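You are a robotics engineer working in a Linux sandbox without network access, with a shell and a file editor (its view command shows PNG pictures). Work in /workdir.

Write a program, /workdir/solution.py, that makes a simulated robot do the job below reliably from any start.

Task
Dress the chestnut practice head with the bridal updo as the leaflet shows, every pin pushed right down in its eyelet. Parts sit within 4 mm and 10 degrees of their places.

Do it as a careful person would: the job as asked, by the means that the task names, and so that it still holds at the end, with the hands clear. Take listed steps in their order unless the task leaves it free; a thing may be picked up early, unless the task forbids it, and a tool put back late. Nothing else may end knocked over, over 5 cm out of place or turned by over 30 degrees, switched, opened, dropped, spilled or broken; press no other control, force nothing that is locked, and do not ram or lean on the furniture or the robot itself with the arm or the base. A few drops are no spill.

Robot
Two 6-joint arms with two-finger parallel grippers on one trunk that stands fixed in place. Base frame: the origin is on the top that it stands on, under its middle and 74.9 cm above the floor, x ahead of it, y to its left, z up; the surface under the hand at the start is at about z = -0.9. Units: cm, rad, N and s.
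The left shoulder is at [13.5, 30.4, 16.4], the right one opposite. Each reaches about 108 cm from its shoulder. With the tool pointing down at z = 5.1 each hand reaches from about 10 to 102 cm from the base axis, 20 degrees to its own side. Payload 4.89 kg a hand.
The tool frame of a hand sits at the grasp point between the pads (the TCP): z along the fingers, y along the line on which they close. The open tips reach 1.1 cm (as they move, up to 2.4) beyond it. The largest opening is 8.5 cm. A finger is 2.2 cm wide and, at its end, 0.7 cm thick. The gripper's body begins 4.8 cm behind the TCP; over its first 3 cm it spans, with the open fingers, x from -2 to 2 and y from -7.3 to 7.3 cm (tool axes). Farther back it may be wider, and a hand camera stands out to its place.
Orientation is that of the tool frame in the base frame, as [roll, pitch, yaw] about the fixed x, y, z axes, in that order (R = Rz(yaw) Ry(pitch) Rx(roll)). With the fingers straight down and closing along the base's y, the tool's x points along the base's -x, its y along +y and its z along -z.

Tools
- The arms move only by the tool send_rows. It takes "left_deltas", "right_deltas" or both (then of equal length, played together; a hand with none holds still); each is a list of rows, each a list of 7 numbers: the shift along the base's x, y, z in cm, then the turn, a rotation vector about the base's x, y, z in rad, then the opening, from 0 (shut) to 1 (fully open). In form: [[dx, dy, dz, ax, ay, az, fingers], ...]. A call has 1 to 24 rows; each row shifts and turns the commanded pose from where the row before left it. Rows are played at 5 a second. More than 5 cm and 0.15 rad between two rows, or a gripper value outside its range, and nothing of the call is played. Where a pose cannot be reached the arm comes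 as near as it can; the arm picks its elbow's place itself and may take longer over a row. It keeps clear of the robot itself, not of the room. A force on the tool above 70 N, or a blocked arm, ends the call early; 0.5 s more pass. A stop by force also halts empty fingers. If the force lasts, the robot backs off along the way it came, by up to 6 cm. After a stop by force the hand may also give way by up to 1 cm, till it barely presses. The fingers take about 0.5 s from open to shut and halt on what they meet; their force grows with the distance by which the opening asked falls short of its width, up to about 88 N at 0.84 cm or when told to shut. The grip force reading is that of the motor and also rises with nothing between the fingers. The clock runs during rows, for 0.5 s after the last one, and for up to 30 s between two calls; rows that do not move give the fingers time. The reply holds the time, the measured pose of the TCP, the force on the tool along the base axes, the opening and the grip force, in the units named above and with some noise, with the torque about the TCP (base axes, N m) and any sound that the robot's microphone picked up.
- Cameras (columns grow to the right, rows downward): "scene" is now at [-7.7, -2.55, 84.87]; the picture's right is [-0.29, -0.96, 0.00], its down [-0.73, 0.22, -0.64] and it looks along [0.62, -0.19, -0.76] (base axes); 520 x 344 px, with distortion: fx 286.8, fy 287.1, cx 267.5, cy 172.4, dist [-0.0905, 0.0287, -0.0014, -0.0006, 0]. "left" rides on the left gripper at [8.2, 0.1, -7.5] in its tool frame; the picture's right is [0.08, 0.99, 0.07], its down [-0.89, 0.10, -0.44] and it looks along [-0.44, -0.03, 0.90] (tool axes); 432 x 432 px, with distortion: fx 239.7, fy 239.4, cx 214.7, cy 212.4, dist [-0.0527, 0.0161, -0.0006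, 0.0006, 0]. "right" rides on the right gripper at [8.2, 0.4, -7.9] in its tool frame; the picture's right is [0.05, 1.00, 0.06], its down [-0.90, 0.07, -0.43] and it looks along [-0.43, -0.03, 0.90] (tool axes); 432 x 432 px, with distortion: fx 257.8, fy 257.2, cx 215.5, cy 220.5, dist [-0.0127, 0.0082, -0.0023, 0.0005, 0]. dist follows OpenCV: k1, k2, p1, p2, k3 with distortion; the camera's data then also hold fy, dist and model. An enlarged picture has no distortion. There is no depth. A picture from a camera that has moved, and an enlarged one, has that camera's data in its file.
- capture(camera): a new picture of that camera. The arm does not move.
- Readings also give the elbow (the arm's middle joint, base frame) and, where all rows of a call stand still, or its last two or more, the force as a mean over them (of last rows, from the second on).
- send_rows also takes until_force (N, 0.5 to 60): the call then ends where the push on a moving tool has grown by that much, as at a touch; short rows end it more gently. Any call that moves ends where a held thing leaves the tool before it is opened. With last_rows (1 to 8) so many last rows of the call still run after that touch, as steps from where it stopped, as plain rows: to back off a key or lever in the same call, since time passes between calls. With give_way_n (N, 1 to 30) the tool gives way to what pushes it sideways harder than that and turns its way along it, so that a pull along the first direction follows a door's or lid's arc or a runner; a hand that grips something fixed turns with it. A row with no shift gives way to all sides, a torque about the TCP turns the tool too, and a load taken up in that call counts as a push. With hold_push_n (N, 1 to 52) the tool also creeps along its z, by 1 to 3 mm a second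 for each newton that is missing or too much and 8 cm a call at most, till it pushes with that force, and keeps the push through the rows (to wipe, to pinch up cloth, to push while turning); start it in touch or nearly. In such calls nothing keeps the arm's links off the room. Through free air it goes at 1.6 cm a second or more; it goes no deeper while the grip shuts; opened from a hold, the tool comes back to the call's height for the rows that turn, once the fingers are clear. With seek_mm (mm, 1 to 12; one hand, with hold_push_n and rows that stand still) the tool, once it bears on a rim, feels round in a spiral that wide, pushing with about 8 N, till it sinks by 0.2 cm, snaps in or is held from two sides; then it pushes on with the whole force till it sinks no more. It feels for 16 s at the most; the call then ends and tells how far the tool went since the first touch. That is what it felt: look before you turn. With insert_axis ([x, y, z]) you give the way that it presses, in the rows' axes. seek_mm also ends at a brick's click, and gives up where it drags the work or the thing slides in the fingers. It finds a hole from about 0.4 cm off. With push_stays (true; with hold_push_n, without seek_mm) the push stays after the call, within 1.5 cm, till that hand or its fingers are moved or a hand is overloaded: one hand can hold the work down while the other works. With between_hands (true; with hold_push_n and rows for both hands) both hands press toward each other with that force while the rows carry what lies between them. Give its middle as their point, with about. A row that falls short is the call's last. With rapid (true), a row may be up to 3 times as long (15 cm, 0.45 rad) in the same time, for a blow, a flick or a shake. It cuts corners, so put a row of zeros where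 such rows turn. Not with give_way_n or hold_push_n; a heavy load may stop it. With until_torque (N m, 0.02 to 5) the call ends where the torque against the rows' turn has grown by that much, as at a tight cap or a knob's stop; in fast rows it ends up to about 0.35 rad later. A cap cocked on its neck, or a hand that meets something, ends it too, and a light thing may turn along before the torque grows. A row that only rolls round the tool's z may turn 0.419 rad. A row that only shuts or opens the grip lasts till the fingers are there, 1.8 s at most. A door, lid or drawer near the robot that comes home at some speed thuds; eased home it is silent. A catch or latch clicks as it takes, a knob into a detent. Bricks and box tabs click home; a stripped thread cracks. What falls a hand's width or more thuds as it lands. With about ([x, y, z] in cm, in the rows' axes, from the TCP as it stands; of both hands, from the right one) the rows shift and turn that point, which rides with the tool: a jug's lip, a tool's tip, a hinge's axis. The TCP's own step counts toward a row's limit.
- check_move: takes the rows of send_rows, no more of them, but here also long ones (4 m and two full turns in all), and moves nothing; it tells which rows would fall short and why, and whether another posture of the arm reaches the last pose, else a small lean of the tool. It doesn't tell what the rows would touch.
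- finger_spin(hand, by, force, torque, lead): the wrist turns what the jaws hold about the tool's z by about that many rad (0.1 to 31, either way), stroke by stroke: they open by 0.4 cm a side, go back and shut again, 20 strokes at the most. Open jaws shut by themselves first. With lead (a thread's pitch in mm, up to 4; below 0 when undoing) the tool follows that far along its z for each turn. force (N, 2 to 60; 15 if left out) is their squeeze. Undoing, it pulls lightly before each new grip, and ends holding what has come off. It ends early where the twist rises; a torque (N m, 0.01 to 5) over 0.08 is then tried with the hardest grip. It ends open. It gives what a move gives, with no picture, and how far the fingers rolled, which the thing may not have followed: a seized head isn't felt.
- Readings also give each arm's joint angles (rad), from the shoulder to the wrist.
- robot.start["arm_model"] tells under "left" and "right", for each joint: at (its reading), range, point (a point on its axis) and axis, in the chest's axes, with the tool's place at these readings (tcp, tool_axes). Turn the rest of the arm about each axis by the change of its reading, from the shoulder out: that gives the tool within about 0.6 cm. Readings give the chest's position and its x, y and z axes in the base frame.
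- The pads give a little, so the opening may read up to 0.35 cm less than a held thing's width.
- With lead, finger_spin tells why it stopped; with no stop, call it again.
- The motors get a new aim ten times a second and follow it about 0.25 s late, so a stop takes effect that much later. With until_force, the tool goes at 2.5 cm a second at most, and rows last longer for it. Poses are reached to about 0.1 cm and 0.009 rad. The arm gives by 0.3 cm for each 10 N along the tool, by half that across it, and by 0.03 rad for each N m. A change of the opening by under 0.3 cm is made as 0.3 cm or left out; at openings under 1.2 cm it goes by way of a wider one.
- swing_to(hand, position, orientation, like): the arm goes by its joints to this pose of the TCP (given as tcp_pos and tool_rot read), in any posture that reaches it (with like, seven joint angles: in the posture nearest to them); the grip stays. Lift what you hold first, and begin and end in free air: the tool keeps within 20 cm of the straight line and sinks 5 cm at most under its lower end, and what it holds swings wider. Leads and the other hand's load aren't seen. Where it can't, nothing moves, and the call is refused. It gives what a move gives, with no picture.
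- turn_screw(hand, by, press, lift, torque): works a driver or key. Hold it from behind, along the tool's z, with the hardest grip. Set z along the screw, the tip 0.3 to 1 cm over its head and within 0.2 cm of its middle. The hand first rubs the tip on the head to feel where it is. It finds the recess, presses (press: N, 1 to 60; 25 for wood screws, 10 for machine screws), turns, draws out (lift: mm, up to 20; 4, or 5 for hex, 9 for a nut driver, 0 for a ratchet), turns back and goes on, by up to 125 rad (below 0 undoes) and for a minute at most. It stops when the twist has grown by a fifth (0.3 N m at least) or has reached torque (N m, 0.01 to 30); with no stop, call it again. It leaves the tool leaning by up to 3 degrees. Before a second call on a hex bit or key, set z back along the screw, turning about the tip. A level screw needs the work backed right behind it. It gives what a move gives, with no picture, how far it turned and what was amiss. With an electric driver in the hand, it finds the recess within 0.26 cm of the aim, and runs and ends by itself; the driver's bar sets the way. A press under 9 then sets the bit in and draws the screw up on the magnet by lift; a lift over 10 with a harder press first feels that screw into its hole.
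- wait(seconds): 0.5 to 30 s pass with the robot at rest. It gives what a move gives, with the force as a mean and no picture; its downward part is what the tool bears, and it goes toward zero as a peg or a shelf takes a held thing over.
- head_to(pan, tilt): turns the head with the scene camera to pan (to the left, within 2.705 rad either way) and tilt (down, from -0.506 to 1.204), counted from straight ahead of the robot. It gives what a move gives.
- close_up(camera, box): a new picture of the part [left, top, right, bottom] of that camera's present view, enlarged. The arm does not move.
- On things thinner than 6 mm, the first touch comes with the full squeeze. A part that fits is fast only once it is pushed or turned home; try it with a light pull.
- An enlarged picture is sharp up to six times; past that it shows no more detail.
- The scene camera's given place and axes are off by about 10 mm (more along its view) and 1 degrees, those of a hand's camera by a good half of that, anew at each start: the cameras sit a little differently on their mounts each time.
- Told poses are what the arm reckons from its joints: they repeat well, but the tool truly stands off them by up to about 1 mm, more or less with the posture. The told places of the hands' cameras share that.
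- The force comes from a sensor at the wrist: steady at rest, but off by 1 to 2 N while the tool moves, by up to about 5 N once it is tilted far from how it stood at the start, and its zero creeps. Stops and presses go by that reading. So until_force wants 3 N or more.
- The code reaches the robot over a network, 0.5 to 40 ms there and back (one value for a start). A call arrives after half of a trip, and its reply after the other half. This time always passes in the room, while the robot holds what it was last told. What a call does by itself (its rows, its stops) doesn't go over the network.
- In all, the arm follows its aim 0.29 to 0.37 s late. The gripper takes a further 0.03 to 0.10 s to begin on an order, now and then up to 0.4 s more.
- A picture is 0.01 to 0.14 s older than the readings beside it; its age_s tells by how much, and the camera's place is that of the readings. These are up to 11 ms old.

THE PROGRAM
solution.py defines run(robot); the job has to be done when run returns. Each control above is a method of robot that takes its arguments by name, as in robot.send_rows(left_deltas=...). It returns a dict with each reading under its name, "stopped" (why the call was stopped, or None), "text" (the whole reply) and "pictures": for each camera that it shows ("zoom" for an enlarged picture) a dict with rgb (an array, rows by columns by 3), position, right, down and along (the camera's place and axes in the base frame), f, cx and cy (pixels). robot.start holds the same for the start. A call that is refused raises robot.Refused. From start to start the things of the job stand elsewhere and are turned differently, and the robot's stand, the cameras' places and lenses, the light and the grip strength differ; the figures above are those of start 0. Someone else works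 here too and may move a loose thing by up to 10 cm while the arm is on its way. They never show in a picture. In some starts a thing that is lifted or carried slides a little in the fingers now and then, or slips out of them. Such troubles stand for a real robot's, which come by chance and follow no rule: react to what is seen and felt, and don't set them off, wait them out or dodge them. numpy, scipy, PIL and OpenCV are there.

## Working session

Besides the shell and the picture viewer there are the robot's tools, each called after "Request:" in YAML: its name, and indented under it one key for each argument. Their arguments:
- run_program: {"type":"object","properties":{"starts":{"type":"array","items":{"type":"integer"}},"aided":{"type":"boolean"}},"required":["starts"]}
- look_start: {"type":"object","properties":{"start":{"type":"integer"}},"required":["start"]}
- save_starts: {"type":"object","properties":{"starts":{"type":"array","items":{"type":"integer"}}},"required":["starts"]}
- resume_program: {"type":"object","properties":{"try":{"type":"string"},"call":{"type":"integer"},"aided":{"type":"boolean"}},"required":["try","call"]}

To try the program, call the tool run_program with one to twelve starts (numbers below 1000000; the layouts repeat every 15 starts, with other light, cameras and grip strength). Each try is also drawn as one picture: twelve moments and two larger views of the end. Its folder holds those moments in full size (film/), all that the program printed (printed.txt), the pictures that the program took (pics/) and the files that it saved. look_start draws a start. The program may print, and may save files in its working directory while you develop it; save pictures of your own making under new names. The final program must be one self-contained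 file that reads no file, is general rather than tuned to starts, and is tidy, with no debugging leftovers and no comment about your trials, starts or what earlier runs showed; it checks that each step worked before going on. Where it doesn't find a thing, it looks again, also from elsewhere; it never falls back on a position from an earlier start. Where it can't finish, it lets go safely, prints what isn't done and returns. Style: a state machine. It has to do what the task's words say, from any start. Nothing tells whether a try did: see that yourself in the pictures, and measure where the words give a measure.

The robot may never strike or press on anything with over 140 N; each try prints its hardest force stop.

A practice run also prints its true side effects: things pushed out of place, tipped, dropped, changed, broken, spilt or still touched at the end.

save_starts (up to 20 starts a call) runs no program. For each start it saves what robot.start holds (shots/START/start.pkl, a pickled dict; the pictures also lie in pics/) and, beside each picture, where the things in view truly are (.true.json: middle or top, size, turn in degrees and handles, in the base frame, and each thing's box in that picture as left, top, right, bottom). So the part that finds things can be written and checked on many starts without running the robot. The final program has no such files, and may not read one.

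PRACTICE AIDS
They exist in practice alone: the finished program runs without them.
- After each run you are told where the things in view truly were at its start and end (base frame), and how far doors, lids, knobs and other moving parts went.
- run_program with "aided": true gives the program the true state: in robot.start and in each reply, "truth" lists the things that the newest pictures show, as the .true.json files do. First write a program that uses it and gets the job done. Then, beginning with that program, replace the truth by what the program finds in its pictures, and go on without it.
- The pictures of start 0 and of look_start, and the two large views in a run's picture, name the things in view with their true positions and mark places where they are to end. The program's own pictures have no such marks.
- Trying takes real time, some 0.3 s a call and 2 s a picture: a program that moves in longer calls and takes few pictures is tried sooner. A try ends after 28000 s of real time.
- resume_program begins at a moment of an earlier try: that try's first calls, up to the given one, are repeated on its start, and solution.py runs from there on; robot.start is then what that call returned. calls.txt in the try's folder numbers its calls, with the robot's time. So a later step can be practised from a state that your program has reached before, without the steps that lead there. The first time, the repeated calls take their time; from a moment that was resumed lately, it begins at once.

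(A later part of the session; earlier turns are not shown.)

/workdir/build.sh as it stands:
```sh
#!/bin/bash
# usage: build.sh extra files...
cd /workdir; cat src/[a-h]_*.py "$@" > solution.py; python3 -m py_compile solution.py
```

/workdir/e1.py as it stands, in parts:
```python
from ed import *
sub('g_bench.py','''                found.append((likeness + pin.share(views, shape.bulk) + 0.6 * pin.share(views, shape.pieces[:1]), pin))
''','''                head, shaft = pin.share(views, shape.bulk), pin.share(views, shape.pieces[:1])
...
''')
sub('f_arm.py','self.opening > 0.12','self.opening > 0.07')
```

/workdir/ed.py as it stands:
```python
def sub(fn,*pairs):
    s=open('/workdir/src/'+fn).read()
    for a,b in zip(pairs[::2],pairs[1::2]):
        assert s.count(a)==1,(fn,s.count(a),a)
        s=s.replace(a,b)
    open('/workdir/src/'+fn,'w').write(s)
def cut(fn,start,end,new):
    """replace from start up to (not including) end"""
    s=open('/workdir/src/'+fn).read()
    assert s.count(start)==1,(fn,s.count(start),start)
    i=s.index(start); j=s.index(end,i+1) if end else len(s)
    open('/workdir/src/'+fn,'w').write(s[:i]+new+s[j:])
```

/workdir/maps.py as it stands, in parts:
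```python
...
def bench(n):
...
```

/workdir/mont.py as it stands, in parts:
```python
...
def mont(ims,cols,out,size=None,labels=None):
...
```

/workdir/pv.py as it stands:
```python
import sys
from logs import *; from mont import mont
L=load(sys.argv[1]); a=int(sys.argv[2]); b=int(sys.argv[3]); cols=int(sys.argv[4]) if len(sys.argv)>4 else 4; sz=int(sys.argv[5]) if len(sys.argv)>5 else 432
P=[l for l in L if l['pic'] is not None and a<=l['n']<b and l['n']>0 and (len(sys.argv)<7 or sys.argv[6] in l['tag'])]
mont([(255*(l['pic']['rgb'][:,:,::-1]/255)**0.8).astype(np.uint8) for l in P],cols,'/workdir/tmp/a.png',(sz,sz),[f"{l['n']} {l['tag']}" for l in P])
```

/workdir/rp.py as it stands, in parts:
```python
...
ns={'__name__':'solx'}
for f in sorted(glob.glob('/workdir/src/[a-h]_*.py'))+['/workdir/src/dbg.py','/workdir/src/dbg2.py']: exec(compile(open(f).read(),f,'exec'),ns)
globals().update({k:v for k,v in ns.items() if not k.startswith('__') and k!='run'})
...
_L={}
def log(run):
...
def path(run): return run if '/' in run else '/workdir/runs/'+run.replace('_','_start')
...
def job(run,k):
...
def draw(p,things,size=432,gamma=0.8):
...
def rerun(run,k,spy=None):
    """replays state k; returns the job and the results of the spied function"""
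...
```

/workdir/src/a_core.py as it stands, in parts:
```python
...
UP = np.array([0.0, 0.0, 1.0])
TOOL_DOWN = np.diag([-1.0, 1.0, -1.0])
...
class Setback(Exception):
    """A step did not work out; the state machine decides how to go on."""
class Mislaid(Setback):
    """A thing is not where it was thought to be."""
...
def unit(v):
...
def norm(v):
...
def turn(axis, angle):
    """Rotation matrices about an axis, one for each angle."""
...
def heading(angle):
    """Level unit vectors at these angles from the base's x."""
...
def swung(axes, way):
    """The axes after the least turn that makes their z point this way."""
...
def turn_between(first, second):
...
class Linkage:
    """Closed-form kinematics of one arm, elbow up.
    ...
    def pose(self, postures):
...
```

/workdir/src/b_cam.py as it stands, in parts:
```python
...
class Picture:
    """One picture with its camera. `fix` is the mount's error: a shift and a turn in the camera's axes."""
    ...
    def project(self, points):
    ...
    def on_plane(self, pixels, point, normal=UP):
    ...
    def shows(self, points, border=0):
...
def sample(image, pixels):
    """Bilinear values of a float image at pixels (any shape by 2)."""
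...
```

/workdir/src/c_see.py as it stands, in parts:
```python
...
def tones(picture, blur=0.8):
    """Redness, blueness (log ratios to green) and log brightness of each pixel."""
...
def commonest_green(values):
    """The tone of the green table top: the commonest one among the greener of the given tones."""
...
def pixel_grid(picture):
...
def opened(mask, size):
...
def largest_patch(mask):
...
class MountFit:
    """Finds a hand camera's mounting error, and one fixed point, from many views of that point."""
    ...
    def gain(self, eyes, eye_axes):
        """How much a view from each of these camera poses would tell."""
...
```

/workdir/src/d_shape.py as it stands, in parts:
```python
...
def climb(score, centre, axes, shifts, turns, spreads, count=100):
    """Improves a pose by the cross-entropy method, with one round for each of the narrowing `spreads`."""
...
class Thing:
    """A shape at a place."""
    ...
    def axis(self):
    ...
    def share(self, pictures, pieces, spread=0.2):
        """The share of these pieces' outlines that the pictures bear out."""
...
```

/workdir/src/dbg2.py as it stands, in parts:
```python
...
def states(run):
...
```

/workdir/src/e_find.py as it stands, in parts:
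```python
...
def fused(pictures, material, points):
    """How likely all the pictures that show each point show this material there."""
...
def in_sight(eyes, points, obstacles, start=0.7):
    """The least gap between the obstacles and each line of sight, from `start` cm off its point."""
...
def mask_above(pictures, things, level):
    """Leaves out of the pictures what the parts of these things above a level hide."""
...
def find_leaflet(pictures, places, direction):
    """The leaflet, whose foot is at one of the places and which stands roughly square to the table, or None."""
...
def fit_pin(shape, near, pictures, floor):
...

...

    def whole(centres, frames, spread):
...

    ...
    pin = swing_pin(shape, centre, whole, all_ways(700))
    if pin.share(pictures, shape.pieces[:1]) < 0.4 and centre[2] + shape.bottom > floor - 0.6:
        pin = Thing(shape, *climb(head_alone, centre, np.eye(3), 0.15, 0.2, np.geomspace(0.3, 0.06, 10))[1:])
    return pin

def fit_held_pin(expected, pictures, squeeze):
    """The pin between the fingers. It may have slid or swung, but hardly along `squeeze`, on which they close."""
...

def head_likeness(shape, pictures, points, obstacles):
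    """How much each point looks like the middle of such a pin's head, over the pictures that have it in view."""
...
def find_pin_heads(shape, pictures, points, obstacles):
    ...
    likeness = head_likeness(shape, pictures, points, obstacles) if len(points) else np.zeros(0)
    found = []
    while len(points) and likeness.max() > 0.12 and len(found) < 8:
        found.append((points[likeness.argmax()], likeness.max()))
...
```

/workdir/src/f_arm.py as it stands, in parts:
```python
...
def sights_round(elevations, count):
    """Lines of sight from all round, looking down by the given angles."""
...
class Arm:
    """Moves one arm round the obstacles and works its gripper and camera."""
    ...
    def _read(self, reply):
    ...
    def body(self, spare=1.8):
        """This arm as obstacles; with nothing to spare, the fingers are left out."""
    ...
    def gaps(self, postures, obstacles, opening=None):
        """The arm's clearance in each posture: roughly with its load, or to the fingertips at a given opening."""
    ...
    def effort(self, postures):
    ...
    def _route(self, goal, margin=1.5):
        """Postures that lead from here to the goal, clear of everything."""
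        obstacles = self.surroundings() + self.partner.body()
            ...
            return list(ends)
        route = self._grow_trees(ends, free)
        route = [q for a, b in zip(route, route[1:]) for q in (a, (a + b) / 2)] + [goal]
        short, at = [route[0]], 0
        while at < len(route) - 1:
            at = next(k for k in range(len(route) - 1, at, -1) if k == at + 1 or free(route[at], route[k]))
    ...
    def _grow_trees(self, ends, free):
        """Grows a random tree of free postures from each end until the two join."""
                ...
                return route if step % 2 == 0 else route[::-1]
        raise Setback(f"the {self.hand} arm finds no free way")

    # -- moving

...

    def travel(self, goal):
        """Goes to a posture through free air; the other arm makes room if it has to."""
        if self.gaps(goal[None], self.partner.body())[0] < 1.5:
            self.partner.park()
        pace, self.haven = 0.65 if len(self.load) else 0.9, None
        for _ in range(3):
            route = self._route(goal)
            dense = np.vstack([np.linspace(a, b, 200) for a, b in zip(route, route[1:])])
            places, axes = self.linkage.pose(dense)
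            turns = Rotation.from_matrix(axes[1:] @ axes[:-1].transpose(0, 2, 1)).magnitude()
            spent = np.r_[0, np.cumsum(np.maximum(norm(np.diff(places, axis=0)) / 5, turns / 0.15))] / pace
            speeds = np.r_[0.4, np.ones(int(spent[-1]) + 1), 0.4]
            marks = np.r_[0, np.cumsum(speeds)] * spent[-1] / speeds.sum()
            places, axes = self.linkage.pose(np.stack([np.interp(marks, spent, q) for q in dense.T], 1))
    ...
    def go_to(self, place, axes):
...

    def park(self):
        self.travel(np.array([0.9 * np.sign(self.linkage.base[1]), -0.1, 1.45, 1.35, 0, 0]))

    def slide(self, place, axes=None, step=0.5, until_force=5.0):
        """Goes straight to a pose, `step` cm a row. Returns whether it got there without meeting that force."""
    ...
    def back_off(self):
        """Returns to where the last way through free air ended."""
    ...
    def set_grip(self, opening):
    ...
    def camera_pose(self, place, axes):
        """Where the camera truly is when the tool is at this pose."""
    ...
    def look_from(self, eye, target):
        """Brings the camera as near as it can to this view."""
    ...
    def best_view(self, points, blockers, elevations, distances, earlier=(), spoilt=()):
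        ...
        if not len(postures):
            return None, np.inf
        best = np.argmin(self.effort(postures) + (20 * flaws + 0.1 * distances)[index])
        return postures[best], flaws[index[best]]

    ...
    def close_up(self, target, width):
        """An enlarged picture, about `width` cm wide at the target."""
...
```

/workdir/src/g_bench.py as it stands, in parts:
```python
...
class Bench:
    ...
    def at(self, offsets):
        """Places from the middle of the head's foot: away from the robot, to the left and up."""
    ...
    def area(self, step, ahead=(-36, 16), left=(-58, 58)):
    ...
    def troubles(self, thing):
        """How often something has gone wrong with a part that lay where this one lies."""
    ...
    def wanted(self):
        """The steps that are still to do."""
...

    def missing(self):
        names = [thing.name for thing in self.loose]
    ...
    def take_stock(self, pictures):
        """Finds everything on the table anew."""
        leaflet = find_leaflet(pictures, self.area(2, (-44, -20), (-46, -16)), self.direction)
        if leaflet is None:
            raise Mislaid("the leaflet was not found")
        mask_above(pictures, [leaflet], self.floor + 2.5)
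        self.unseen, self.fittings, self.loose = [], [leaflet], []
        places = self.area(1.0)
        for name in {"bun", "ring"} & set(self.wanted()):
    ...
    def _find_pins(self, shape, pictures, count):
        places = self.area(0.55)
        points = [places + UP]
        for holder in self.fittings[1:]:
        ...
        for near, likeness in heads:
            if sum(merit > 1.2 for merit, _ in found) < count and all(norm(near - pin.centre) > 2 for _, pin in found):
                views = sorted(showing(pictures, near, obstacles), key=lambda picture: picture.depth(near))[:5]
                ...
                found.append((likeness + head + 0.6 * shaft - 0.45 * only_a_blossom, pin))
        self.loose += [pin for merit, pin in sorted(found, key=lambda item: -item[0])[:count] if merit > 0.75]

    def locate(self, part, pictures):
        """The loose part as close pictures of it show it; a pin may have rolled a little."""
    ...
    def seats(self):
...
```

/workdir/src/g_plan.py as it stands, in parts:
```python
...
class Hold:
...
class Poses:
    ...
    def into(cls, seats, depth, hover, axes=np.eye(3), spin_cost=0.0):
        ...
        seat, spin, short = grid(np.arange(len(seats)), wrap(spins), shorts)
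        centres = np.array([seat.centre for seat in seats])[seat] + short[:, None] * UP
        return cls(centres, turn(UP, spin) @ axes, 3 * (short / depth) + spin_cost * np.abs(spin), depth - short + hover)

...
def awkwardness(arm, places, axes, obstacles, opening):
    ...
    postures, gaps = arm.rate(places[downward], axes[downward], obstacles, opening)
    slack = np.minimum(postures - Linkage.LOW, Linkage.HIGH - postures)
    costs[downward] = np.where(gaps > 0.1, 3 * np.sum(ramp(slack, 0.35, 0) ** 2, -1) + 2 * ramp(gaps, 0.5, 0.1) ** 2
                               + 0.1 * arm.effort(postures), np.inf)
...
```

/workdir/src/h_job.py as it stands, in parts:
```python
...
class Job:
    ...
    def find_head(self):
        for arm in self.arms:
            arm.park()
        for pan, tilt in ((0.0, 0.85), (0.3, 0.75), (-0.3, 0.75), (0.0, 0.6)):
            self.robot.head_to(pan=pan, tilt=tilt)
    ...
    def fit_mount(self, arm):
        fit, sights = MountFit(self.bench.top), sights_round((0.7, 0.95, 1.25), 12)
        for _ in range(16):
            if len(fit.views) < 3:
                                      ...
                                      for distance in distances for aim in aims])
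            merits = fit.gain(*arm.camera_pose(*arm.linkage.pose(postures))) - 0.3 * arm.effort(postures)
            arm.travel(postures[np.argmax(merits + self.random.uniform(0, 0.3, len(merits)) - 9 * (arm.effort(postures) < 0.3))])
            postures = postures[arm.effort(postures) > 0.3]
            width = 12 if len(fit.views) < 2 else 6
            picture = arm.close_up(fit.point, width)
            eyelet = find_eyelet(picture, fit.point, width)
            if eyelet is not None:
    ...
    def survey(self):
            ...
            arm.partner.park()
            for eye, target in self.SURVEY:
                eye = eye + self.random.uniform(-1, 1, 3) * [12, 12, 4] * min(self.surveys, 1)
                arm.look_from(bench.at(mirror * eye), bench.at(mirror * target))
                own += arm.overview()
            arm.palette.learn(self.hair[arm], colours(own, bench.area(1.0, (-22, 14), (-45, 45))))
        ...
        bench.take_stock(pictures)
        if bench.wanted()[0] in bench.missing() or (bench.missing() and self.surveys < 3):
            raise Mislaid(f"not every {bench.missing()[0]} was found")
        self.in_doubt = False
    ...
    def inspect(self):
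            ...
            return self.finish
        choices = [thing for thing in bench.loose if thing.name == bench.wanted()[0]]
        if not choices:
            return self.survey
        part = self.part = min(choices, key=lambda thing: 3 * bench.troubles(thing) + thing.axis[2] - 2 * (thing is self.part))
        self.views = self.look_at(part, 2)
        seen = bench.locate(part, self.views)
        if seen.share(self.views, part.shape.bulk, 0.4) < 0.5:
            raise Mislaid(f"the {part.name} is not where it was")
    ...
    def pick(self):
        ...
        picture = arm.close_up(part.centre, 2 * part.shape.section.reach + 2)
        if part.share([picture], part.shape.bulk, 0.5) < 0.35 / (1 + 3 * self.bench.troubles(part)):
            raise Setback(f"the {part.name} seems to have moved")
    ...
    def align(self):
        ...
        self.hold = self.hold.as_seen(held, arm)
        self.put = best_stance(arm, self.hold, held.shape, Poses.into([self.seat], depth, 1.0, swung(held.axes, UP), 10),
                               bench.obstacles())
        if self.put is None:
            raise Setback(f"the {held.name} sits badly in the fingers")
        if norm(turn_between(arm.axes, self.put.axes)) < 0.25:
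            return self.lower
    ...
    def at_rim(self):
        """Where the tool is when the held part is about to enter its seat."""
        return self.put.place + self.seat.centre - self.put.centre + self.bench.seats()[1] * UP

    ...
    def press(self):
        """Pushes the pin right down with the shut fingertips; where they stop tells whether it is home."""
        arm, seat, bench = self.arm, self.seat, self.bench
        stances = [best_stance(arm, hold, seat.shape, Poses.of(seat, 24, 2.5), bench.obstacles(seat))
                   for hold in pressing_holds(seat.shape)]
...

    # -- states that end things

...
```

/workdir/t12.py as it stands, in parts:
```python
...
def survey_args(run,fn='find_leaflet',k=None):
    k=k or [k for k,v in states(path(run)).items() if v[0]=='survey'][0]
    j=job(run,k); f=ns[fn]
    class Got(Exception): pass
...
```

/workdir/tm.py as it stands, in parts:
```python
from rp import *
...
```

```bash
cd /workdir && cat > t14.py <<'E'
"""t14 RUN s:k ... : inspect views (if k is inspect) or held-pin views (if align), from the NEXT state's pickle"""
from rp import *
ims=[];lab=[]
for a in sys.argv[2:]:
    s,k=a.split(':'); k=int(k); run=f'{sys.argv[1]}_{s}'; j0=job(run,k); j=job(run,k+1); name=j0.next.__name__
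    if name=='inspect':
        t=j.bench.locate(j.part,j.views); T=[t]; print(a,t.name,t.centre,t.axis,np.array([t.share([v],t.shape.bulk,.4) for v in j.views]))
    else:
        L=log(run); n0=states(path(run))[k][1]; n=[i for i in range(n0,n0+9) if L[i]['name']=='close_up'][0]; j0.arm._read(L[n-1]['rep'])
        e=j0.hold.carried(j0.part.shape,j0.arm); t=fit_held_pin(e,j.views,j0.arm.axes[:,1]); T=[t,e]
        print(a,'exp axis',e.axis,'seen',t.axis,'shift',t.centre-e.centre,'tool z',j0.arm.axes[:,2],'y',j0.arm.axes[:,1],np.array([t.share([v],t.shape.pieces[:-1]) for v in j.views]))
    ims+=[draw(v,T,300) for v in j.views]; lab+=[a]*len(j.views)
mont(ims,5,'tmp/a.png',(300,300),lab)
E
python t14.py 034 18:62 18:66 21:86 21:178 26:73 26:74 26:76
```

```text
18:62 blossom [80.82 17.08  3.86] [ 0.04 -0.07  1.  ] [0.98 0.88]
18:66 exp axis [-0.    0.01  1.  ] seen [-0.11 -0.02  0.99] shift [-0.12 -0.03 -0.12] tool z [ 0.32  0.1  -0.94] y [-0.31  0.95 -0.  ] [0.25 0.59]
21:86 exp axis [ 0.   -0.01  1.  ] seen [-0.08  0.09  0.99] shift [-0.11  0.1   0.08] tool z [ 0.14 -0.1  -0.99] y [0.59 0.81 0.  ] [0.15 0.8 ]
21:178 exp axis [-0.    0.01  1.  ] seen [-0.05 -0.    1.  ] shift [ 0.12 -0.02 -0.19] tool z [ 0.28  0.2  -0.94] y [-0.58  0.81  0.  ] [0.55 0.54]
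26:73 exp axis [-0.01 -0.    1.  ] seen [-0.11 -0.08  0.99] shift [ 0.06  0.19 -0.  ] tool z [ 0.14  0.1  -0.98] y [ 0.59 -0.81 -0.  ] [0.16 0.64 0.24]
26:74 exp axis [ 0. -0.  1.] seen [-0.04 -0.05  1.  ] shift [-0.02  0.29  0.  ] tool z [ 0.01 -0.02 -1.  ] y [-0.98  0.22 -0.01] [0.19 0.37 0.85 0.22]
26:76 exp axis [-0. -0.  1.] seen [ 0.02 -0.01  1.  ] shift [ 0.08  0.02 -0.11] tool z [ 0.05  0.04 -1.  ] y [ 0.58 -0.81 -0.01] [0.06 0.71 0.18 0.79]
```

View /workdir/tmp/a.png

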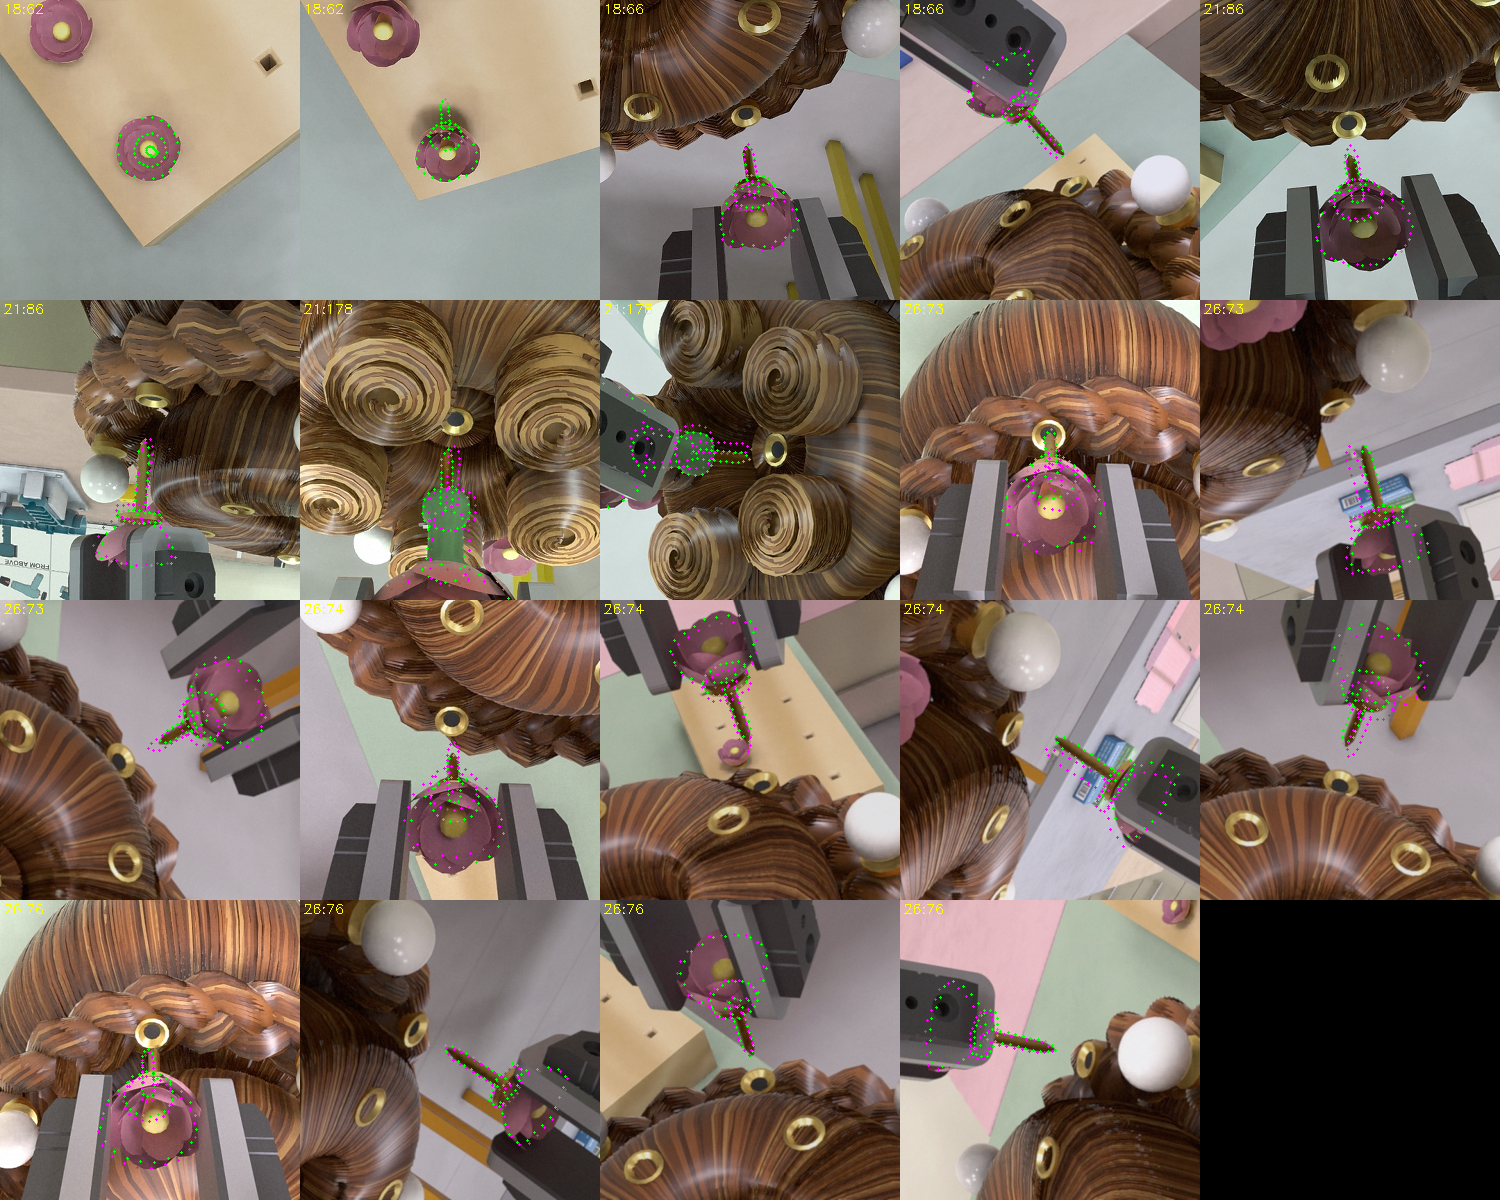

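```bash
cd /workdir && python - <<'E'
from ed import *
sub('e_find.py','''    if pin.share(pictures, shape.pieces[:1]) < 0.4 and centre[2] + shape.bottom > floor - 0.6:
        pin = Thing(shape, *climb(head_alone, centre, np.eye(3), 0.15, 0.2, np.geomspace(0.3, 0.06, 10))[1:])''','''    if (pin.axis[2] > 0.98 or pin.share(pictures, shape.pieces[:1]) < 0.4) and centre[2] + shape.bottom > floor - 0.6:
        pin = Thing(shape, *climb(head_alone, centre, np.eye(3), 0.15, 0, np.geomspace(0.3, 0.06, 10))[1:])''')
sub('g_plan.py','''    slack = np.minimum(postures - Linkage.LOW, Linkage.HIGH - postures)
''','''    slack = np.minimum((postures - Linkage.LOW) * [1, 1, 0.55, 1, 1, 1], Linkage.HIGH - postures)
''','''        centres = np.array([seat.centre for seat in seats])[seat] + short[:, None] * UP
        return cls(centres, turn(UP, spin) @ axes, 3''','''        frames = turn(UP, spin) @ axes
        centres = np.array([seat.centre for seat in seats])[seat] + short[:, None] * UP + shape.bottom * (UP - frames[:, :, 2])
        return cls(centres, frames, 3''')
sub('h_job.py','''        self.put = best_stance(arm, self.hold, held.shape, Poses.into([self.seat], depth, 1.0, swung(held.axes, UP), 10),
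                               bench.obstacles())
        if self.put is None:
            raise Setback(f"the {held.name} sits badly in the fingers")
''','''        # The part is set upright, or else as nearly upright as its loose fit needs.
        lean = unit(held.axis * [1, 1, 0]) * min(norm(held.axis[:2]), 0.06)
        goals = [Poses.into([self.seat], depth, 1.0, swung(held.axes, way), 10) for way in (UP, UP + lean)]
        stances = [best_stance(arm, self.hold, held.shape, poses, bench.obstacles()) for poses in goals]
        if not any(stances):
            raise Setback(f"the {held.name} sits badly in the fingers")
        self.put = min(filter(None, stances), key=lambda stance: stance.cost + 2 * (stance is stances[1]))
''','''        return self.put.place + self.seat.centre - self.put.centre + self.bench.seats()[1] * UP''','''        return self.put.place + (self.seat.centre[2] - self.put.centre[2] + self.bench.seats()[1]) * UP''')
E
cat > t.py <<'E'
from rp import *
f=Arm._grow_trees
def g(s,ends,free):
    try: return f(s,ends,free)
    except Setback:
        print(ends,s.gaps(ends,s.surroundings()),s.gaps(ends,s.partner.body()),s.linkage.pose(ends)[0]); raise
Arm._grow_trees=g
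for c in [('034_23',1),('034_25',1),('034_27',1),('034_18',4)]:
    print(c,rerun(*c)[0].result)
j,R=rerun('034_18',1,'find_eyelet'); print(j.result,[r[0] for r in R][9:])
mont([r[1][0].rgb[:,:,::-1] for r in R[9:]],8,'tmp/a.png',(180,180),['']*30)
E
python t.py
```

```text
('034_23', 1) the left arm fell short
('034_25', 1) the left arm fell short
('034_27', 1) the right arm fell short
('034_18', 4) the right arm fell short
the left arm fell short []Traceback (most recent call last):
  File "/workdir/t.py", line 11, in <module>
    mont([r[1][0].rgb[:,:,::-1] for r in R[9:]],8,'tmp/a.png',(180,180),['']*30)
    ~~~~^^^^^^^^^^^^^^^^^^^^^^^^^^^^^^^^^^^^^^^^^^^^^^^^^^^^^^^^^^^^^^^^^^^^^^^^
  File "/workdir/mont.py", line 4, in mont
    H=max(i.shape[0] for i in ims);W=max(i.shape[1] for i in ims)
ValueError: max() iterable argument is empty
```

```bash
cd /workdir && sed -i "s#glob.glob('/workdir/src/\[a-h\]_\*.py')#glob.glob('/workdir/'+os.environ.get('SRC','src')+'/[a-h]_*.py')#" rp.py && SRC=bak/034 python t.py
```

```text
('034_23', 1) the left arm fell short
('034_25', 1) the left arm fell short
[[-0.12  0.78  0.54  1.03  0.82  2.87]
 [ 0.76  0.79  1.08  2.73 -0.9  -2.62]] [4. 4.] [4.   1.83] [[ 81.97 -19.57  37.5 ]
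 [ 72.15  12.7   32.38]]
('034_27', 1) the right arm finds no free way
[[-0.06  0.74  0.69  1.06  0.67  2.88]
 [ 0.66  0.75  1.26  2.92 -0.83 -1.34]] [4.   2.12] [1.56 1.96] [[ 77.55 -18.14  32.23]
 [ 74.72   5.68  28.8 ]]
('034_18', 4) the right arm finds no free way
the left arm fell short []Traceback (most recent call last):
  File "/workdir/t.py", line 11, in <module>
    mont([r[1][0].rgb[:,:,::-1] for r in R[9:]],8,'tmp/a.png',(180,180),['']*30)
    ~~~~^^^^^^^^^^^^^^^^^^^^^^^^^^^^^^^^^^^^^^^^^^^^^^^^^^^^^^^^^^^^^^^^^^^^^^^^
  File "/workdir/mont.py", line 4, in mont
    H=max(i.shape[0] for i in ims);W=max(i.shape[1] for i in ims)
ValueError: max() iterable argument is empty
```

```bash
cd /workdir && python pv.py runs/034_start18 34 82 8 190
```

```text
(no output)
```

View /workdir/tmp/a.png

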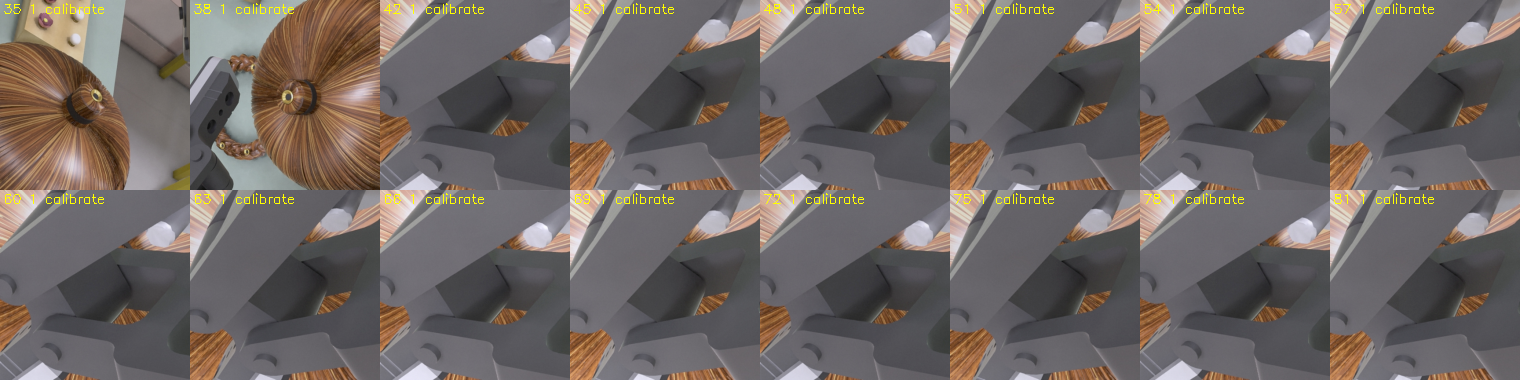

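```bash
cd /workdir && cat > t.py <<'E'
from rp import *
for n in (18,19,21,22,23,24,25,26,27,29,31):
    j=job(f'034_{n}',8); b=j.bench; L=log(f'034_{n}'); p=[l for l in L[:8] if l['name']=='capture'][0]['rep']['pictures']['scene']
    picture=Picture(dict(p,rgb=cv2.imdecode(np.frombuffer(p['rgb'],np.uint8),1)[:,:,::-1]),np.zeros(6)); _L=sys.modules['rp']._L.clear()
    tone = tones(picture); ground = picture.on_plane(pixel_grid(picture), np.zeros(3))
    ahead = (ground[..., 0] > 30) & (ground[..., 0] < 100) & (np.abs(ground[..., 1]) < 50); tone -= commonest_green(tone[ahead])
    top = largest_patch(opened(norm(tone[..., :2]) < 0.1, 3) & (norm(ground) < 150))
    q=(ground[top]-b.at((0,0,0)))@turn(UP,b.direction); print(n,np.percentile(q[:,0],[.05,99.9]),np.percentile(q[:,1],[.1,99.9]),(b.fittings[0].centre-b.at((0,0,0)))@turn(UP,b.direction))
E
python t.py
```

```text
Traceback (most recent call last):
  File "/workdir/t.py", line 8, in <module>
    q=(ground[top]-b.at((0,0,0)))@turn(UP,b.direction); print(n,np.percentile(q[:,0],[.05,99.9]),np.percentile(q[:,1],[.1,99.9]),(b.fittings[0].centre-b.at((0,0,0)))@turn(UP,b.direction))
                                                                                                                                  ~~~~~~~~~~^^^
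IndexError: list index out of range
```

```bash
cd /workdir && sed -i "s/{n}',8)/{n}',14)/" t.py && python t.py
```

```text
18 [-54.52  16.02] [-61.25  77.25] [-34.67 -27.44   0.  ]
19 [-54.63  16.42] [-60.71  58.88] [-34.73 -32.8    0.  ]
21 [-54.73  16.28] [-57.35  66.35] [-39.98 -35.32   0.  ]
22 [-68.54  39.99] [-78.65  62.11] [-35.57 -34.42   0.  ]
23 [-54.86  16.63] [-60.4   59.28] [-37.43 -29.54   0.  ]
24 [-53.62  15.78] [-58.66  57.88] [-34.06 -35.89   0.  ]
25 [-51.77  19.9 ] [-57.27  61.87] [-36.62 -35.37   0.  ]
26 [-55.67  14.07] [-59.74  57.99] [-31.63 -35.06   0.  ]
27 [-51.72  19.14] [-60.31  58.79] [-36.49 -32.27   0.  ]
29 [-53.05  17.67] [-67.21  58.13] [-38.99 -31.99  -0.  ]
31 [-52.09  16.47] [-55.81  60.94] [-38.36 -28.5    0.  ]
```

```bash
cd /workdir && python - <<'E'
from ed import *
sub('g_bench.py','''        places = self.area(0.55)
''','''        places = self.area(0.55, (-48, 17))
''')
sub('f_arm.py','''        if self.gaps(goal[None], self.partner.body())[0] < 1.5:
            self.partner.park()
        pace, self.haven = 0.65 if len(self.load) else 0.9, None
        for _ in range(3):
            route = self._route(goal)
''','''        pace, self.haven = 0.65 if len(self.load) else 0.9, None
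        for _ in range(3):
            route = self.gaps(goal[None], self.partner.body())[0] > 1.4 and self._route(goal)
            if not route and insist and not len(self.partner.load):
                self.partner.park(insist=False)
                route = self._route(goal)
            if not route:
                raise Setback(f"the {self.hand} arm finds no free way")
''','''    def travel(self, goal):
        """Goes to a posture through free air; the other arm makes room if it has to."""''','''    def travel(self, goal, insist=True):
        """Goes to a posture through free air. If this arm insists, the other one makes room where it has to."""''',
'''        raise Setback(f"the {self.hand} arm finds no free way")

    # -- moving''','''        return None

    # -- moving''','''        route = self._grow_trees(ends, free)
''','''        route = self._grow_trees(ends, free)
        if route is None:
            return None
''','"""Postures that lead from here to the goal, clear of everything."""','"""Postures that lead from here to the goal, clear of everything, or None."""',
'''    def park(self):
        self.travel(np.array([0.9 * np.sign(self.linkage.base[1]), -0.1, 1.45, 1.35, 0, 0]))''','''    def park(self, insist=True):
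        self.travel(np.array([0.9 * np.sign(self.linkage.base[1]), -0.1, 1.45, 1.35, 0, 0]), insist)''')
sub('h_job.py','''        for arm in self.arms:
            fit = self.fit_mount(arm)''','''        for arm in self.arms:
            arm.partner.park()
            fit = self.fit_mount(arm)''',
'''        fit, sights = MountFit(self.bench.top), sights_round((0.7, 0.95, 1.25), 12)
''','''        fit, sights, eyes = MountFit(self.bench.top), sights_round((0.7, 0.95, 1.25), 12), []
''','''            merits = fit.gain(*arm.camera_pose(*arm.linkage.pose(postures))) - 0.3 * arm.effort(postures)
            arm.travel(postures[np.argmax(merits + self.random.uniform(0, 0.3, len(merits)) - 9 * (arm.effort(postures) < 0.3))])
            postures = postures[arm.effort(postures) > 0.3]
            width = 12 if len(fit.views) < 2 else 6
            picture = arm.close_up(fit.point, width)
''','''            cameras = arm.camera_pose(*arm.linkage.pose(postures))
            merits = fit.gain(*cameras) - 0.3 * arm.effort(postures) - sum(9 * (norm(cameras[0] - eye) < 4) for eye in eyes)
            arm.travel(postures[np.argmax(merits + self.random.uniform(0, 0.3, len(merits)))])
            width = 12 if len(fit.views) < 2 else 6
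            picture = arm.close_up(fit.point, width)
            eyes.append(picture.place)
''','''            for eye, target in self.SURVEY:
                eye = eye + self.random.uniform(-1, 1, 3) * [12, 12, 4] * min(self.surveys, 1)
                arm.look_from(bench.at(mirror * eye), bench.at(mirror * target))
''','''            for view in self.SURVEY:
                view = view + self.random.uniform(-1, 1, (2, 3)) * [(12, 12, 4), (6, 6, 0)] * min(self.surveys, 1)
                arm.look_from(*bench.at(mirror * view))
''','''        if bench.wanted()[0] in bench.missing() or (bench.missing() and self.surveys < 3):
''','''        if not bench.next_parts() or (bench.missing() and self.surveys < 3):
''','''        choices = [thing for thing in bench.loose if thing.name == bench.wanted()[0]]
        if not choices:
            return self.survey
        part = self.part = min(choices, key=lambda thing: 3 * bench.troubles(thing) + thing.axis[2] - 2 * (thing is self.part))
''','''        if not bench.next_parts():
            return self.survey
        part = self.part = min(bench.next_parts(),
                               key=lambda thing: 3 * bench.troubles(thing) + thing.axis[2] - 2 * (thing is self.part))
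''')
sub('g_bench.py','''    def missing(self):''','''    def next_parts(self):
        return [thing for thing in self.loose if thing.name == self.wanted()[0]]

    def missing(self):''')
cut('h_job.py','''        arm, seat, bench = self.arm, self.seat, self.bench
        stances =''','''    # -- states that end''','''        seat, bench, choices = self.seat, self.bench, []
        for arm, hold in itertools.product(self.arms, pressing_holds(seat.shape)):
            stance = best_stance(arm, hold, seat.shape, Poses.of(seat, 24, 2.5), bench.obstacles(seat))
            if stance:
                detour = norm(turn_between(arm.axes, stance.axes)) if arm is self.arm else 4
                choices.append((hold.cost + stance.cost + detour, arm, stance))
        if not choices:
            raise Setback(f"there is no way to press the {seat.name}")
        _, arm, stance = min(choices, key=lambda choice: choice[0])
        self.arm = arm
        arm.set_grip(0)
        arm.go_to(stance.place + stance.loaded_way, stance.axes)
        for force in (6, 25, 6):
            arm.slide(stance.place - (0.5 + 0.04 * force) * UP, stance.axes, 0.2, force)
            proud = self.proud = arm.place[2] - stance.place[2]
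            arm.back_off()
            if force < 10 and not 0.15 < proud < seat.shape.collar - seat.shape.bottom - 0.5:
                break
        if not -0.6 < proud < 0.35:
            bench.worn.pop()
            raise Mislaid(f"the {seat.name} is not in its eyelet")
        return self.inspect

''')
E
python tm.py 2>&1 | tail -2
cat > t.py <<'E'
from t12 import *
j,a=survey_args('034_28'); P=a[0]; j.bench.take_stock(P)
for t in j.bench.fittings[1:]+j.bench.loose:
    if t.name in('pearl','holder'): print(t.name,t.centre,t.axis,getattr(t.shape,'size',''))
c=np.array([81.3,46.8,1.2]); ims=[]
for p in P:
    if p.shows(c,10):
        u=p.project(c).astype(int); im=np.pad(p.rgb[:,:,::-1],((60,60),(60,60),(0,0))); ims.append(im[u[1]:u[1]+120,u[0]:u[0]+120])
mont(ims,6,'tmp/a.png',(240,240),['']*20)
E
python t.py
```

```text
111.816
0.17284489000000003 125.104Traceback (most recent call last):
  File "/workdir/t.py", line 2, in <module>
    j,a=survey_args('034_28'); P=a[0]; j.bench.take_stock(P)
        ~~~~~~~~~~~^^^^^^^^^^
  File "/workdir/t12.py", line 14, in survey_args
    try: j.next()
         ~~~~~~^^
  File "/workdir/src/h_job.py", line 102, in survey
    arm.look_from(*bench.at(mirror * view))
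    ~~~~~~~~~~~~~^^^^^^^^^^^^^^^^^^^^^^^^^^
  File "/workdir/src/f_arm.py", line 219, in look_from
    self.travel(postures[np.argmin(self.effort(postures) + 10 * angle_between(sights[index], sights[0]))])
    ~~~~~~~~~~~^^^^^^^^^^^^^^^^^^^^^^^^^^^^^^^^^^^^^^^^^^^^^^^^^^^^^^^^^^^^^^^^^^^^^^^^^^^^^^^^^^^^^^^^^^^
  File "/workdir/src/f_arm.py", line 162, in travel
    raise Setback(f"the {self.hand} arm fell short")
sol.Setback: the right arm fell short
```

```bash
cd /workdir && cat >> rp.py <<'E'
def loose():
    """replay without moves: every picture is simply the next logged one"""
    Arm.travel=lambda s,*a,**k:None; Arm.settle=lambda s:None; Arm.set_grip=lambda s,o:None
    if not hasattr(Arm,'_enl'): Arm._enl=Arm.enlarge
    def enlarge(s,box):
        R=s.robot; n=R.n
        while R.L[n]['name']!='close_up': n+=1
        k=n
        while R.L[k]['name']=='close_up': k-=1
        for a in (s,s.partner): a._read(R.L[k]['rep'])
        return Arm._enl(s if R.L[n]['kw']['camera']==s.hand else s.partner,box)
    Arm.enlarge=enlarge
E
python - <<'E'
s=open('/workdir/t12.py').read()
s=s.replace("    j=job(run,k); f=ns[fn]","    loose(); j=job(run,k); f=ns[fn]\n    if run<'036': j.SURVEY=Job.SURVEY[:5]")
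open('/workdir/t12.py','w').write(s)
E
cat >> t.py <<'E'
import resource; print(resource.getrusage(0).ru_maxrss/1e3,time.process_time())
E
python t.py
```

```text
holder [79.64 36.57  1.1 ] [0. 0. 1.] [17.9   8.54  3.17]
holder [ 83.87 -30.57   1.1 ] [0. 0. 1.] [13.47  8.54  3.17]
pearl [81.37 29.64  3.73] [0. 0. 1.] 
pearl [81.77 34.07  3.75] [0. 0. 1.] 
pearl [82.13 38.48  3.76] [0. 0. 1.] 
372.84 19.829636174
```

View /workdir/tmp/a.png

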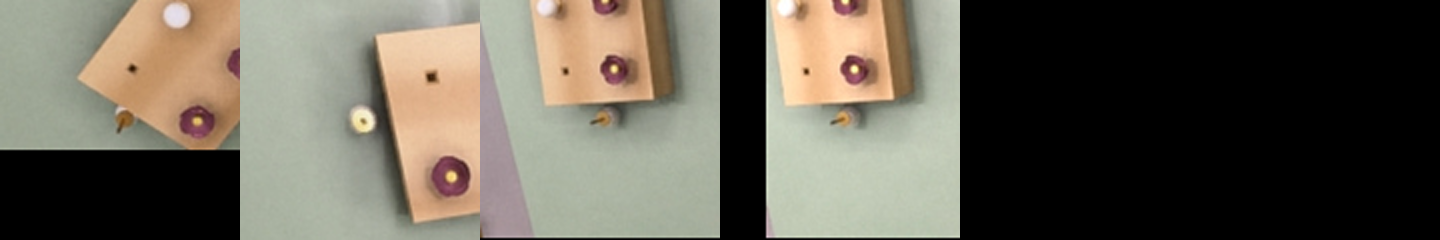

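```bash
cd /workdir && python - <<'E'
from ed import *
cut('e_find.py','def head_likeness','    found = []\n    while len(points)','''def head_likeness(material, radius, pictures, points, obstacles):
    """How much each point looks like the middle of a ball of this material, over the pictures that have it in view."""
    values = []
    for picture in pictures:
        spokes = radius * heading(np.arange(8) * np.pi / 4) @ picture.axes.T
        inside, outside = (sample(picture.material(material), picture.project(points[:, None] + k * spokes))[..., 0]
                           for k in (0.5, 1.4))
        value = inside.mean(1) - np.sort(outside, 1)[:, 2:7].mean(1)
        values.append(np.where(in_sight(picture.place, points, obstacles) > 0.2, value, np.nan))
    return np.nansum(values, 0) / (np.isfinite(values).sum(0) + 0.7)


def find_pin_heads(shape, pictures, points, obstacles):
    """Those of the points at which the head of such a pin seems to be, the likeliest first, with their likeness.

    A pearl is told by its lit side or, if it stands on its head, by its collar.
    """
    likeness = np.zeros(len(points))
    for material, rise, worth in (("gleam", 0, 1), ("brass", 0.6, 0.7)) if shape.name == "pearl" else ((shape.material, 0, 1),):
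        likely = fused(pictures, material, points + rise * UP) > 0.12
        if likely.any():
            values = head_likeness(material, shape.radius, pictures, points[likely] + rise * UP, obstacles)
            likeness[likely] = np.maximum(likeness[likely], worth * values)
''')
E
cat > t15.py <<'E'
"""t15 RUN starts: replays the first (or s:k) survey's take_stock and lists the pins with their merits"""
from t12 import *
from multiprocessing import Pool
def one(a):
    s,*k=a.split(':'); run=f'{sys.argv[1]}_{s}'; j,args=survey_args(run,k=int(k[0]) if k else None); P=args[0]; b=j.bench; out=[]
    f=ns['fit_pin']
    def g(shape,near,views,floor):
        t=f(shape,near,views,floor); out.append((t,t.share(views,shape.bulk),t.share(views,shape.pieces[:1]),len(views))); return t
    ns['fit_pin']=g; t0=time.process_time(); b.take_stock(P); ns['fit_pin']=f; sys.modules['rp']._L.clear()
    txt=f'{a} missing {b.missing()} W {b.fittings[0].shape.width:.1f} holders {len(b.fittings)-1} cpu {time.process_time()-t0:.0f}'
    for t,h,sh,n in out:
        if (t in b.loose)!=(h>.55) or (t.name=='pearl' and t.axis[2]<.9 and t in b.loose): txt+=f'\n    {"kept" if t in b.loose else "DROP"} {t.name} {t.centre} {t.axis} head {h:.2f} shaft {sh:.2f} n{n}'
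    return txt
if __name__=='__main__':
    for r in Pool(2,maxtasksperchild=1).imap(one,sys.argv[2:]): print(r)
E
python t15.py 034 28 18 19 21 22 23 24 25 26 27 29 31 25:124 25:126 25:128
```

```text
28 missing [] W 43.3 holders 2 cpu 17
    kept pearl [80.67 46.63  1.8 ] [-0.65 -0.01  0.76] head 0.33 shaft 0.26 n4
18 missing [] W 41.6 holders 2 cpu 14
19 missing [] W 50.4 holders 2 cpu 15
21 missing [] W 43.0 holders 2 cpu 15
22 missing [] W 43.8 holders 2 cpu 14
23 missing [] W 39.2 holders 2 cpu 15
    kept curl [ 8.12644255e+01 -3.52603677e+01 -2.97022870e-02] [ 0.03289504  0.01909199 -0.99927644] head 0.47 shaft 0.29 n3
24 missing [] W 40.3 holders 2 cpu 15
    kept curl [92.38228544 -9.08225529  0.24599785] [ 0.12609236 -0.01287364 -0.99193497] head 0.46 shaft 0.10 n5
    kept pearl [67.93089214 67.49434417  0.26383636] [ 0.84051025 -0.52935184  0.11545193] head 0.82 shaft 0.63 n4
25 missing [] W 44.7 holders 2 cpu 14
26 missing [] W 44.2 holders 2 cpu 15
    kept curl [ 89.87380563 -32.04929202   0.47985519] [ 0.02029689 -0.01395557 -0.99969659] head 0.48 shaft 0.24 n5
27 missing [] W 40.6 holders 2 cpu 16
    kept curl [ 67.49619628 -37.36301146   0.87623512] [ 0.00621911  0.0042857  -0.99997148] head 0.53 shaft 0.24 n5
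29 missing [] W 41.2 holders 2 cpu 16
31 missing [] W 43.0 holders 2 cpu 17
29 missing [] W 41.2 holders 2 cpu 16
25:124 missing ['curl'] W 48.0 holders 2 cpu 6
25:126 missing ['curl'] W 45.9 holders 2 cpu 6
25:128 missing ['curl'] W 45.6 holders 2 cpu 6
```

```bash
cd /workdir && python - <<'E'
from ed import *
sub('e_find.py','''        pin = Thing(shape, *climb(head_alone, centre, np.eye(3), 0.15, 0, np.geomspace(0.3, 0.06, 10))[1:])
    return pin
''','''        return Thing(shape, *climb(head_alone, centre, np.eye(3), 0.15, 0, np.geomspace(0.3, 0.06, 10))[1:])
    upended = Thing(shape, *climb(whole, np.r_[near[:2], floor + shape.top], TOOL_DOWN, [0.4, 0.4, 0.1], 0,
                                  np.geomspace(0.4, 0.06, 10))[1:])
    return max(pin, upended, key=lambda fit: whole(fit.centre[None], fit.axes[None], 0.12)[0])
''')
sub('g_bench.py','''        """Finds everything on the table anew."""
        leaflet = find_leaflet(pictures, self.area(2, (-44, -20), (-46, -16)), self.direction)
        if leaflet is None:
            raise Mislaid("the leaflet was not found")
        mask_above(pictures, [leaflet], self.floor + 2.5)
        self.unseen, self.fittings, self.loose = [], [leaflet], []
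''','''        """Finds everything on the table anew, but for the leaflet, which stays where it was first seen."""
        leaflet = self.fittings[0] if self.fittings else find_leaflet(pictures, self.area(2, (-44, -20), (-46, -16)), self.direction)
        if leaflet is None:
            raise Mislaid("the leaflet was not found")
        mask_above(pictures, [leaflet], self.floor + 2.5)
        self.unseen, self.fittings, self.loose = [], [leaflet], []
''')
sub('h_job.py','''< 0.35 / (1 + 3 * self.bench.troubles(part)):''','''< 0.3 / (1 + 3 * self.bench.troubles(part)):''')
E
sed -i 's/^def one(a):/def one(a):\n    np.set_printoptions(precision=2,suppress=True)/' t15.py; python t15.py 034 28 24 19 26 | cut -c1-120; cat t9.py | head -30
```

```text
28 missing [] W 43.3 holders 2 cpu 18
    kept pearl [81.27 46.68  0.19] [ 0.  0. -1.] head 0.44 shaft 0.38 n4
    DROP pearl [81.25 46.67  0.24] [ 0.  0. -1.] head 0.55 shaft 0.36 n3
24 missing [] W 40.3 holders 2 cpu 17
    kept curl [92.38 -9.08  0.25] [ 0.13 -0.01 -0.99] head 0.46 shaft 0.10 n5
    kept pearl [67.93 67.49  0.26] [ 0.84 -0.53  0.12] head 0.82 shaft 0.63 n4
19 missing [] W 50.4 holders 2 cpu 16
26 missing [] W 44.2 holders 2 cpu 17
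    kept curl [ 89.87 -32.05   0.48] [ 0.02 -0.01 -1.  ] head 0.48 shaft 0.24 n5
from rp import *
import sys
from multiprocessing import Pool
def one(run):
    S=states(path(run)); o=[];N=0
    for k,(name,n,b) in S.items():
        if name=='plan' and S[k-1][0]=='inspect':
            j=load_state(b,None)[0]; j0=load_state(S[k-1][2],None)[0]
            if isinstance(j.part.shape,Hoop): continue
            p0=j0.bench.loose[j.bench.loose.index(j.part)]; t=j0.bench.locate(p0,j.views); N+=1
            if norm(t.centre-j.part.centre)>.12 or angle_between(t.axis,j.part.axis)>.1: o.append(f'{run} {k} {t.name} old {j.part.centre} {j.part.axis} new {t.centre} {t.axis} {np.array([t.share([v],t.shape.bulk,.4) for v in j.views])}')
    return '\n'.join(o+[f'{run} {N}'])
if __name__=='__main__':
    for o in Pool(2).imap(one,[f'{sys.argv[1]}_{s}' for s in sys.argv[2:]]): print(o)
```

```bash
cd /workdir && python - <<'E'
from ed import *
sub('g_bench.py','''        self.loose += [pin for merit, pin in sorted(found, key=lambda item: -item[0])[:count] if merit > 0.75]
''','''        pins = [pin for merit, pin in sorted(found, key=lambda item: -item[0]) if merit > 0.75]
        self.loose += [pin for k, pin in enumerate(pins) if all(norm(pin.centre - p.centre) > 1.3 for p in pins[:k])][:count]
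''','''all(norm(near - pin.centre) > 2 for _, pin in found)''','''all(norm((near - pin.centre)[:2]) > 1.4 for _, pin in found)''')
sub('h_job.py','''part.shape.bulk, 0.4) < 0.5:''','''part.shape.bulk, 0.4) < (0.35 if bench.troubles(part) else 0.5):''')
E
python t9.py 034 19 21 22 23 24 26 27 | grep -v "blossom.*new.*\[0. 0. 1.\]" | cut -c1-170; ./build.sh src/dbg.py src/dbg2.py;  mkdir -p bak/036 && cp src/*.py bak/036/
```

```text
034_19 155 curl old [52.41 29.54  1.03] [ 0.48 -0.87  0.03] new [52.43 29.6   0.91] [ 0.5  -0.87  0.  ] [0.92 0.97]
034_19 24
034_21 168 curl old [79.4  -8.43  0.7 ] [ 0.35 -0.94  0.02] new [79.38 -8.39  0.67] [ 0.37 -0.92 -0.12] [0.99 0.95]
034_21 22
034_22 19 pearl old [85.05 36.16  3.99] [0.05 0.11 0.99] new [85.06 36.16  3.94] [0. 0. 1.] [0.98 0.93]
034_22 20
034_23 19
034_24 21
034_26 140 curl old [ 90.21 -17.98   3.18] [-0.38 -0.03  0.93] new [ 90.24 -18.     3.18] [0. 0. 1.] [0.96 0.85]
034_26 21
034_27 21
```

```bash
cd /workdir && python - <<'E'
from ed import *
sub('e_find.py','''        return Thing(shape, *climb(head_alone, centre, np.eye(3), 0.15, 0, np.geomspace(0.3, 0.06, 10))[1:])
''','''        upright, leaning = (Thing(shape, *climb(head_alone, centre, np.eye(3), 0.15, turns, np.geomspace(0.3, 0.06, 10))[1:])
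                            for turns in (0, 0.2))
        return leaning if leaning.axis[2] < 0.975 else upright
''')
E
./build.sh src/dbg.py src/dbg2.py; cp src/*.py bak/036/; python -c "import solution"
```

```text
(no output)
```

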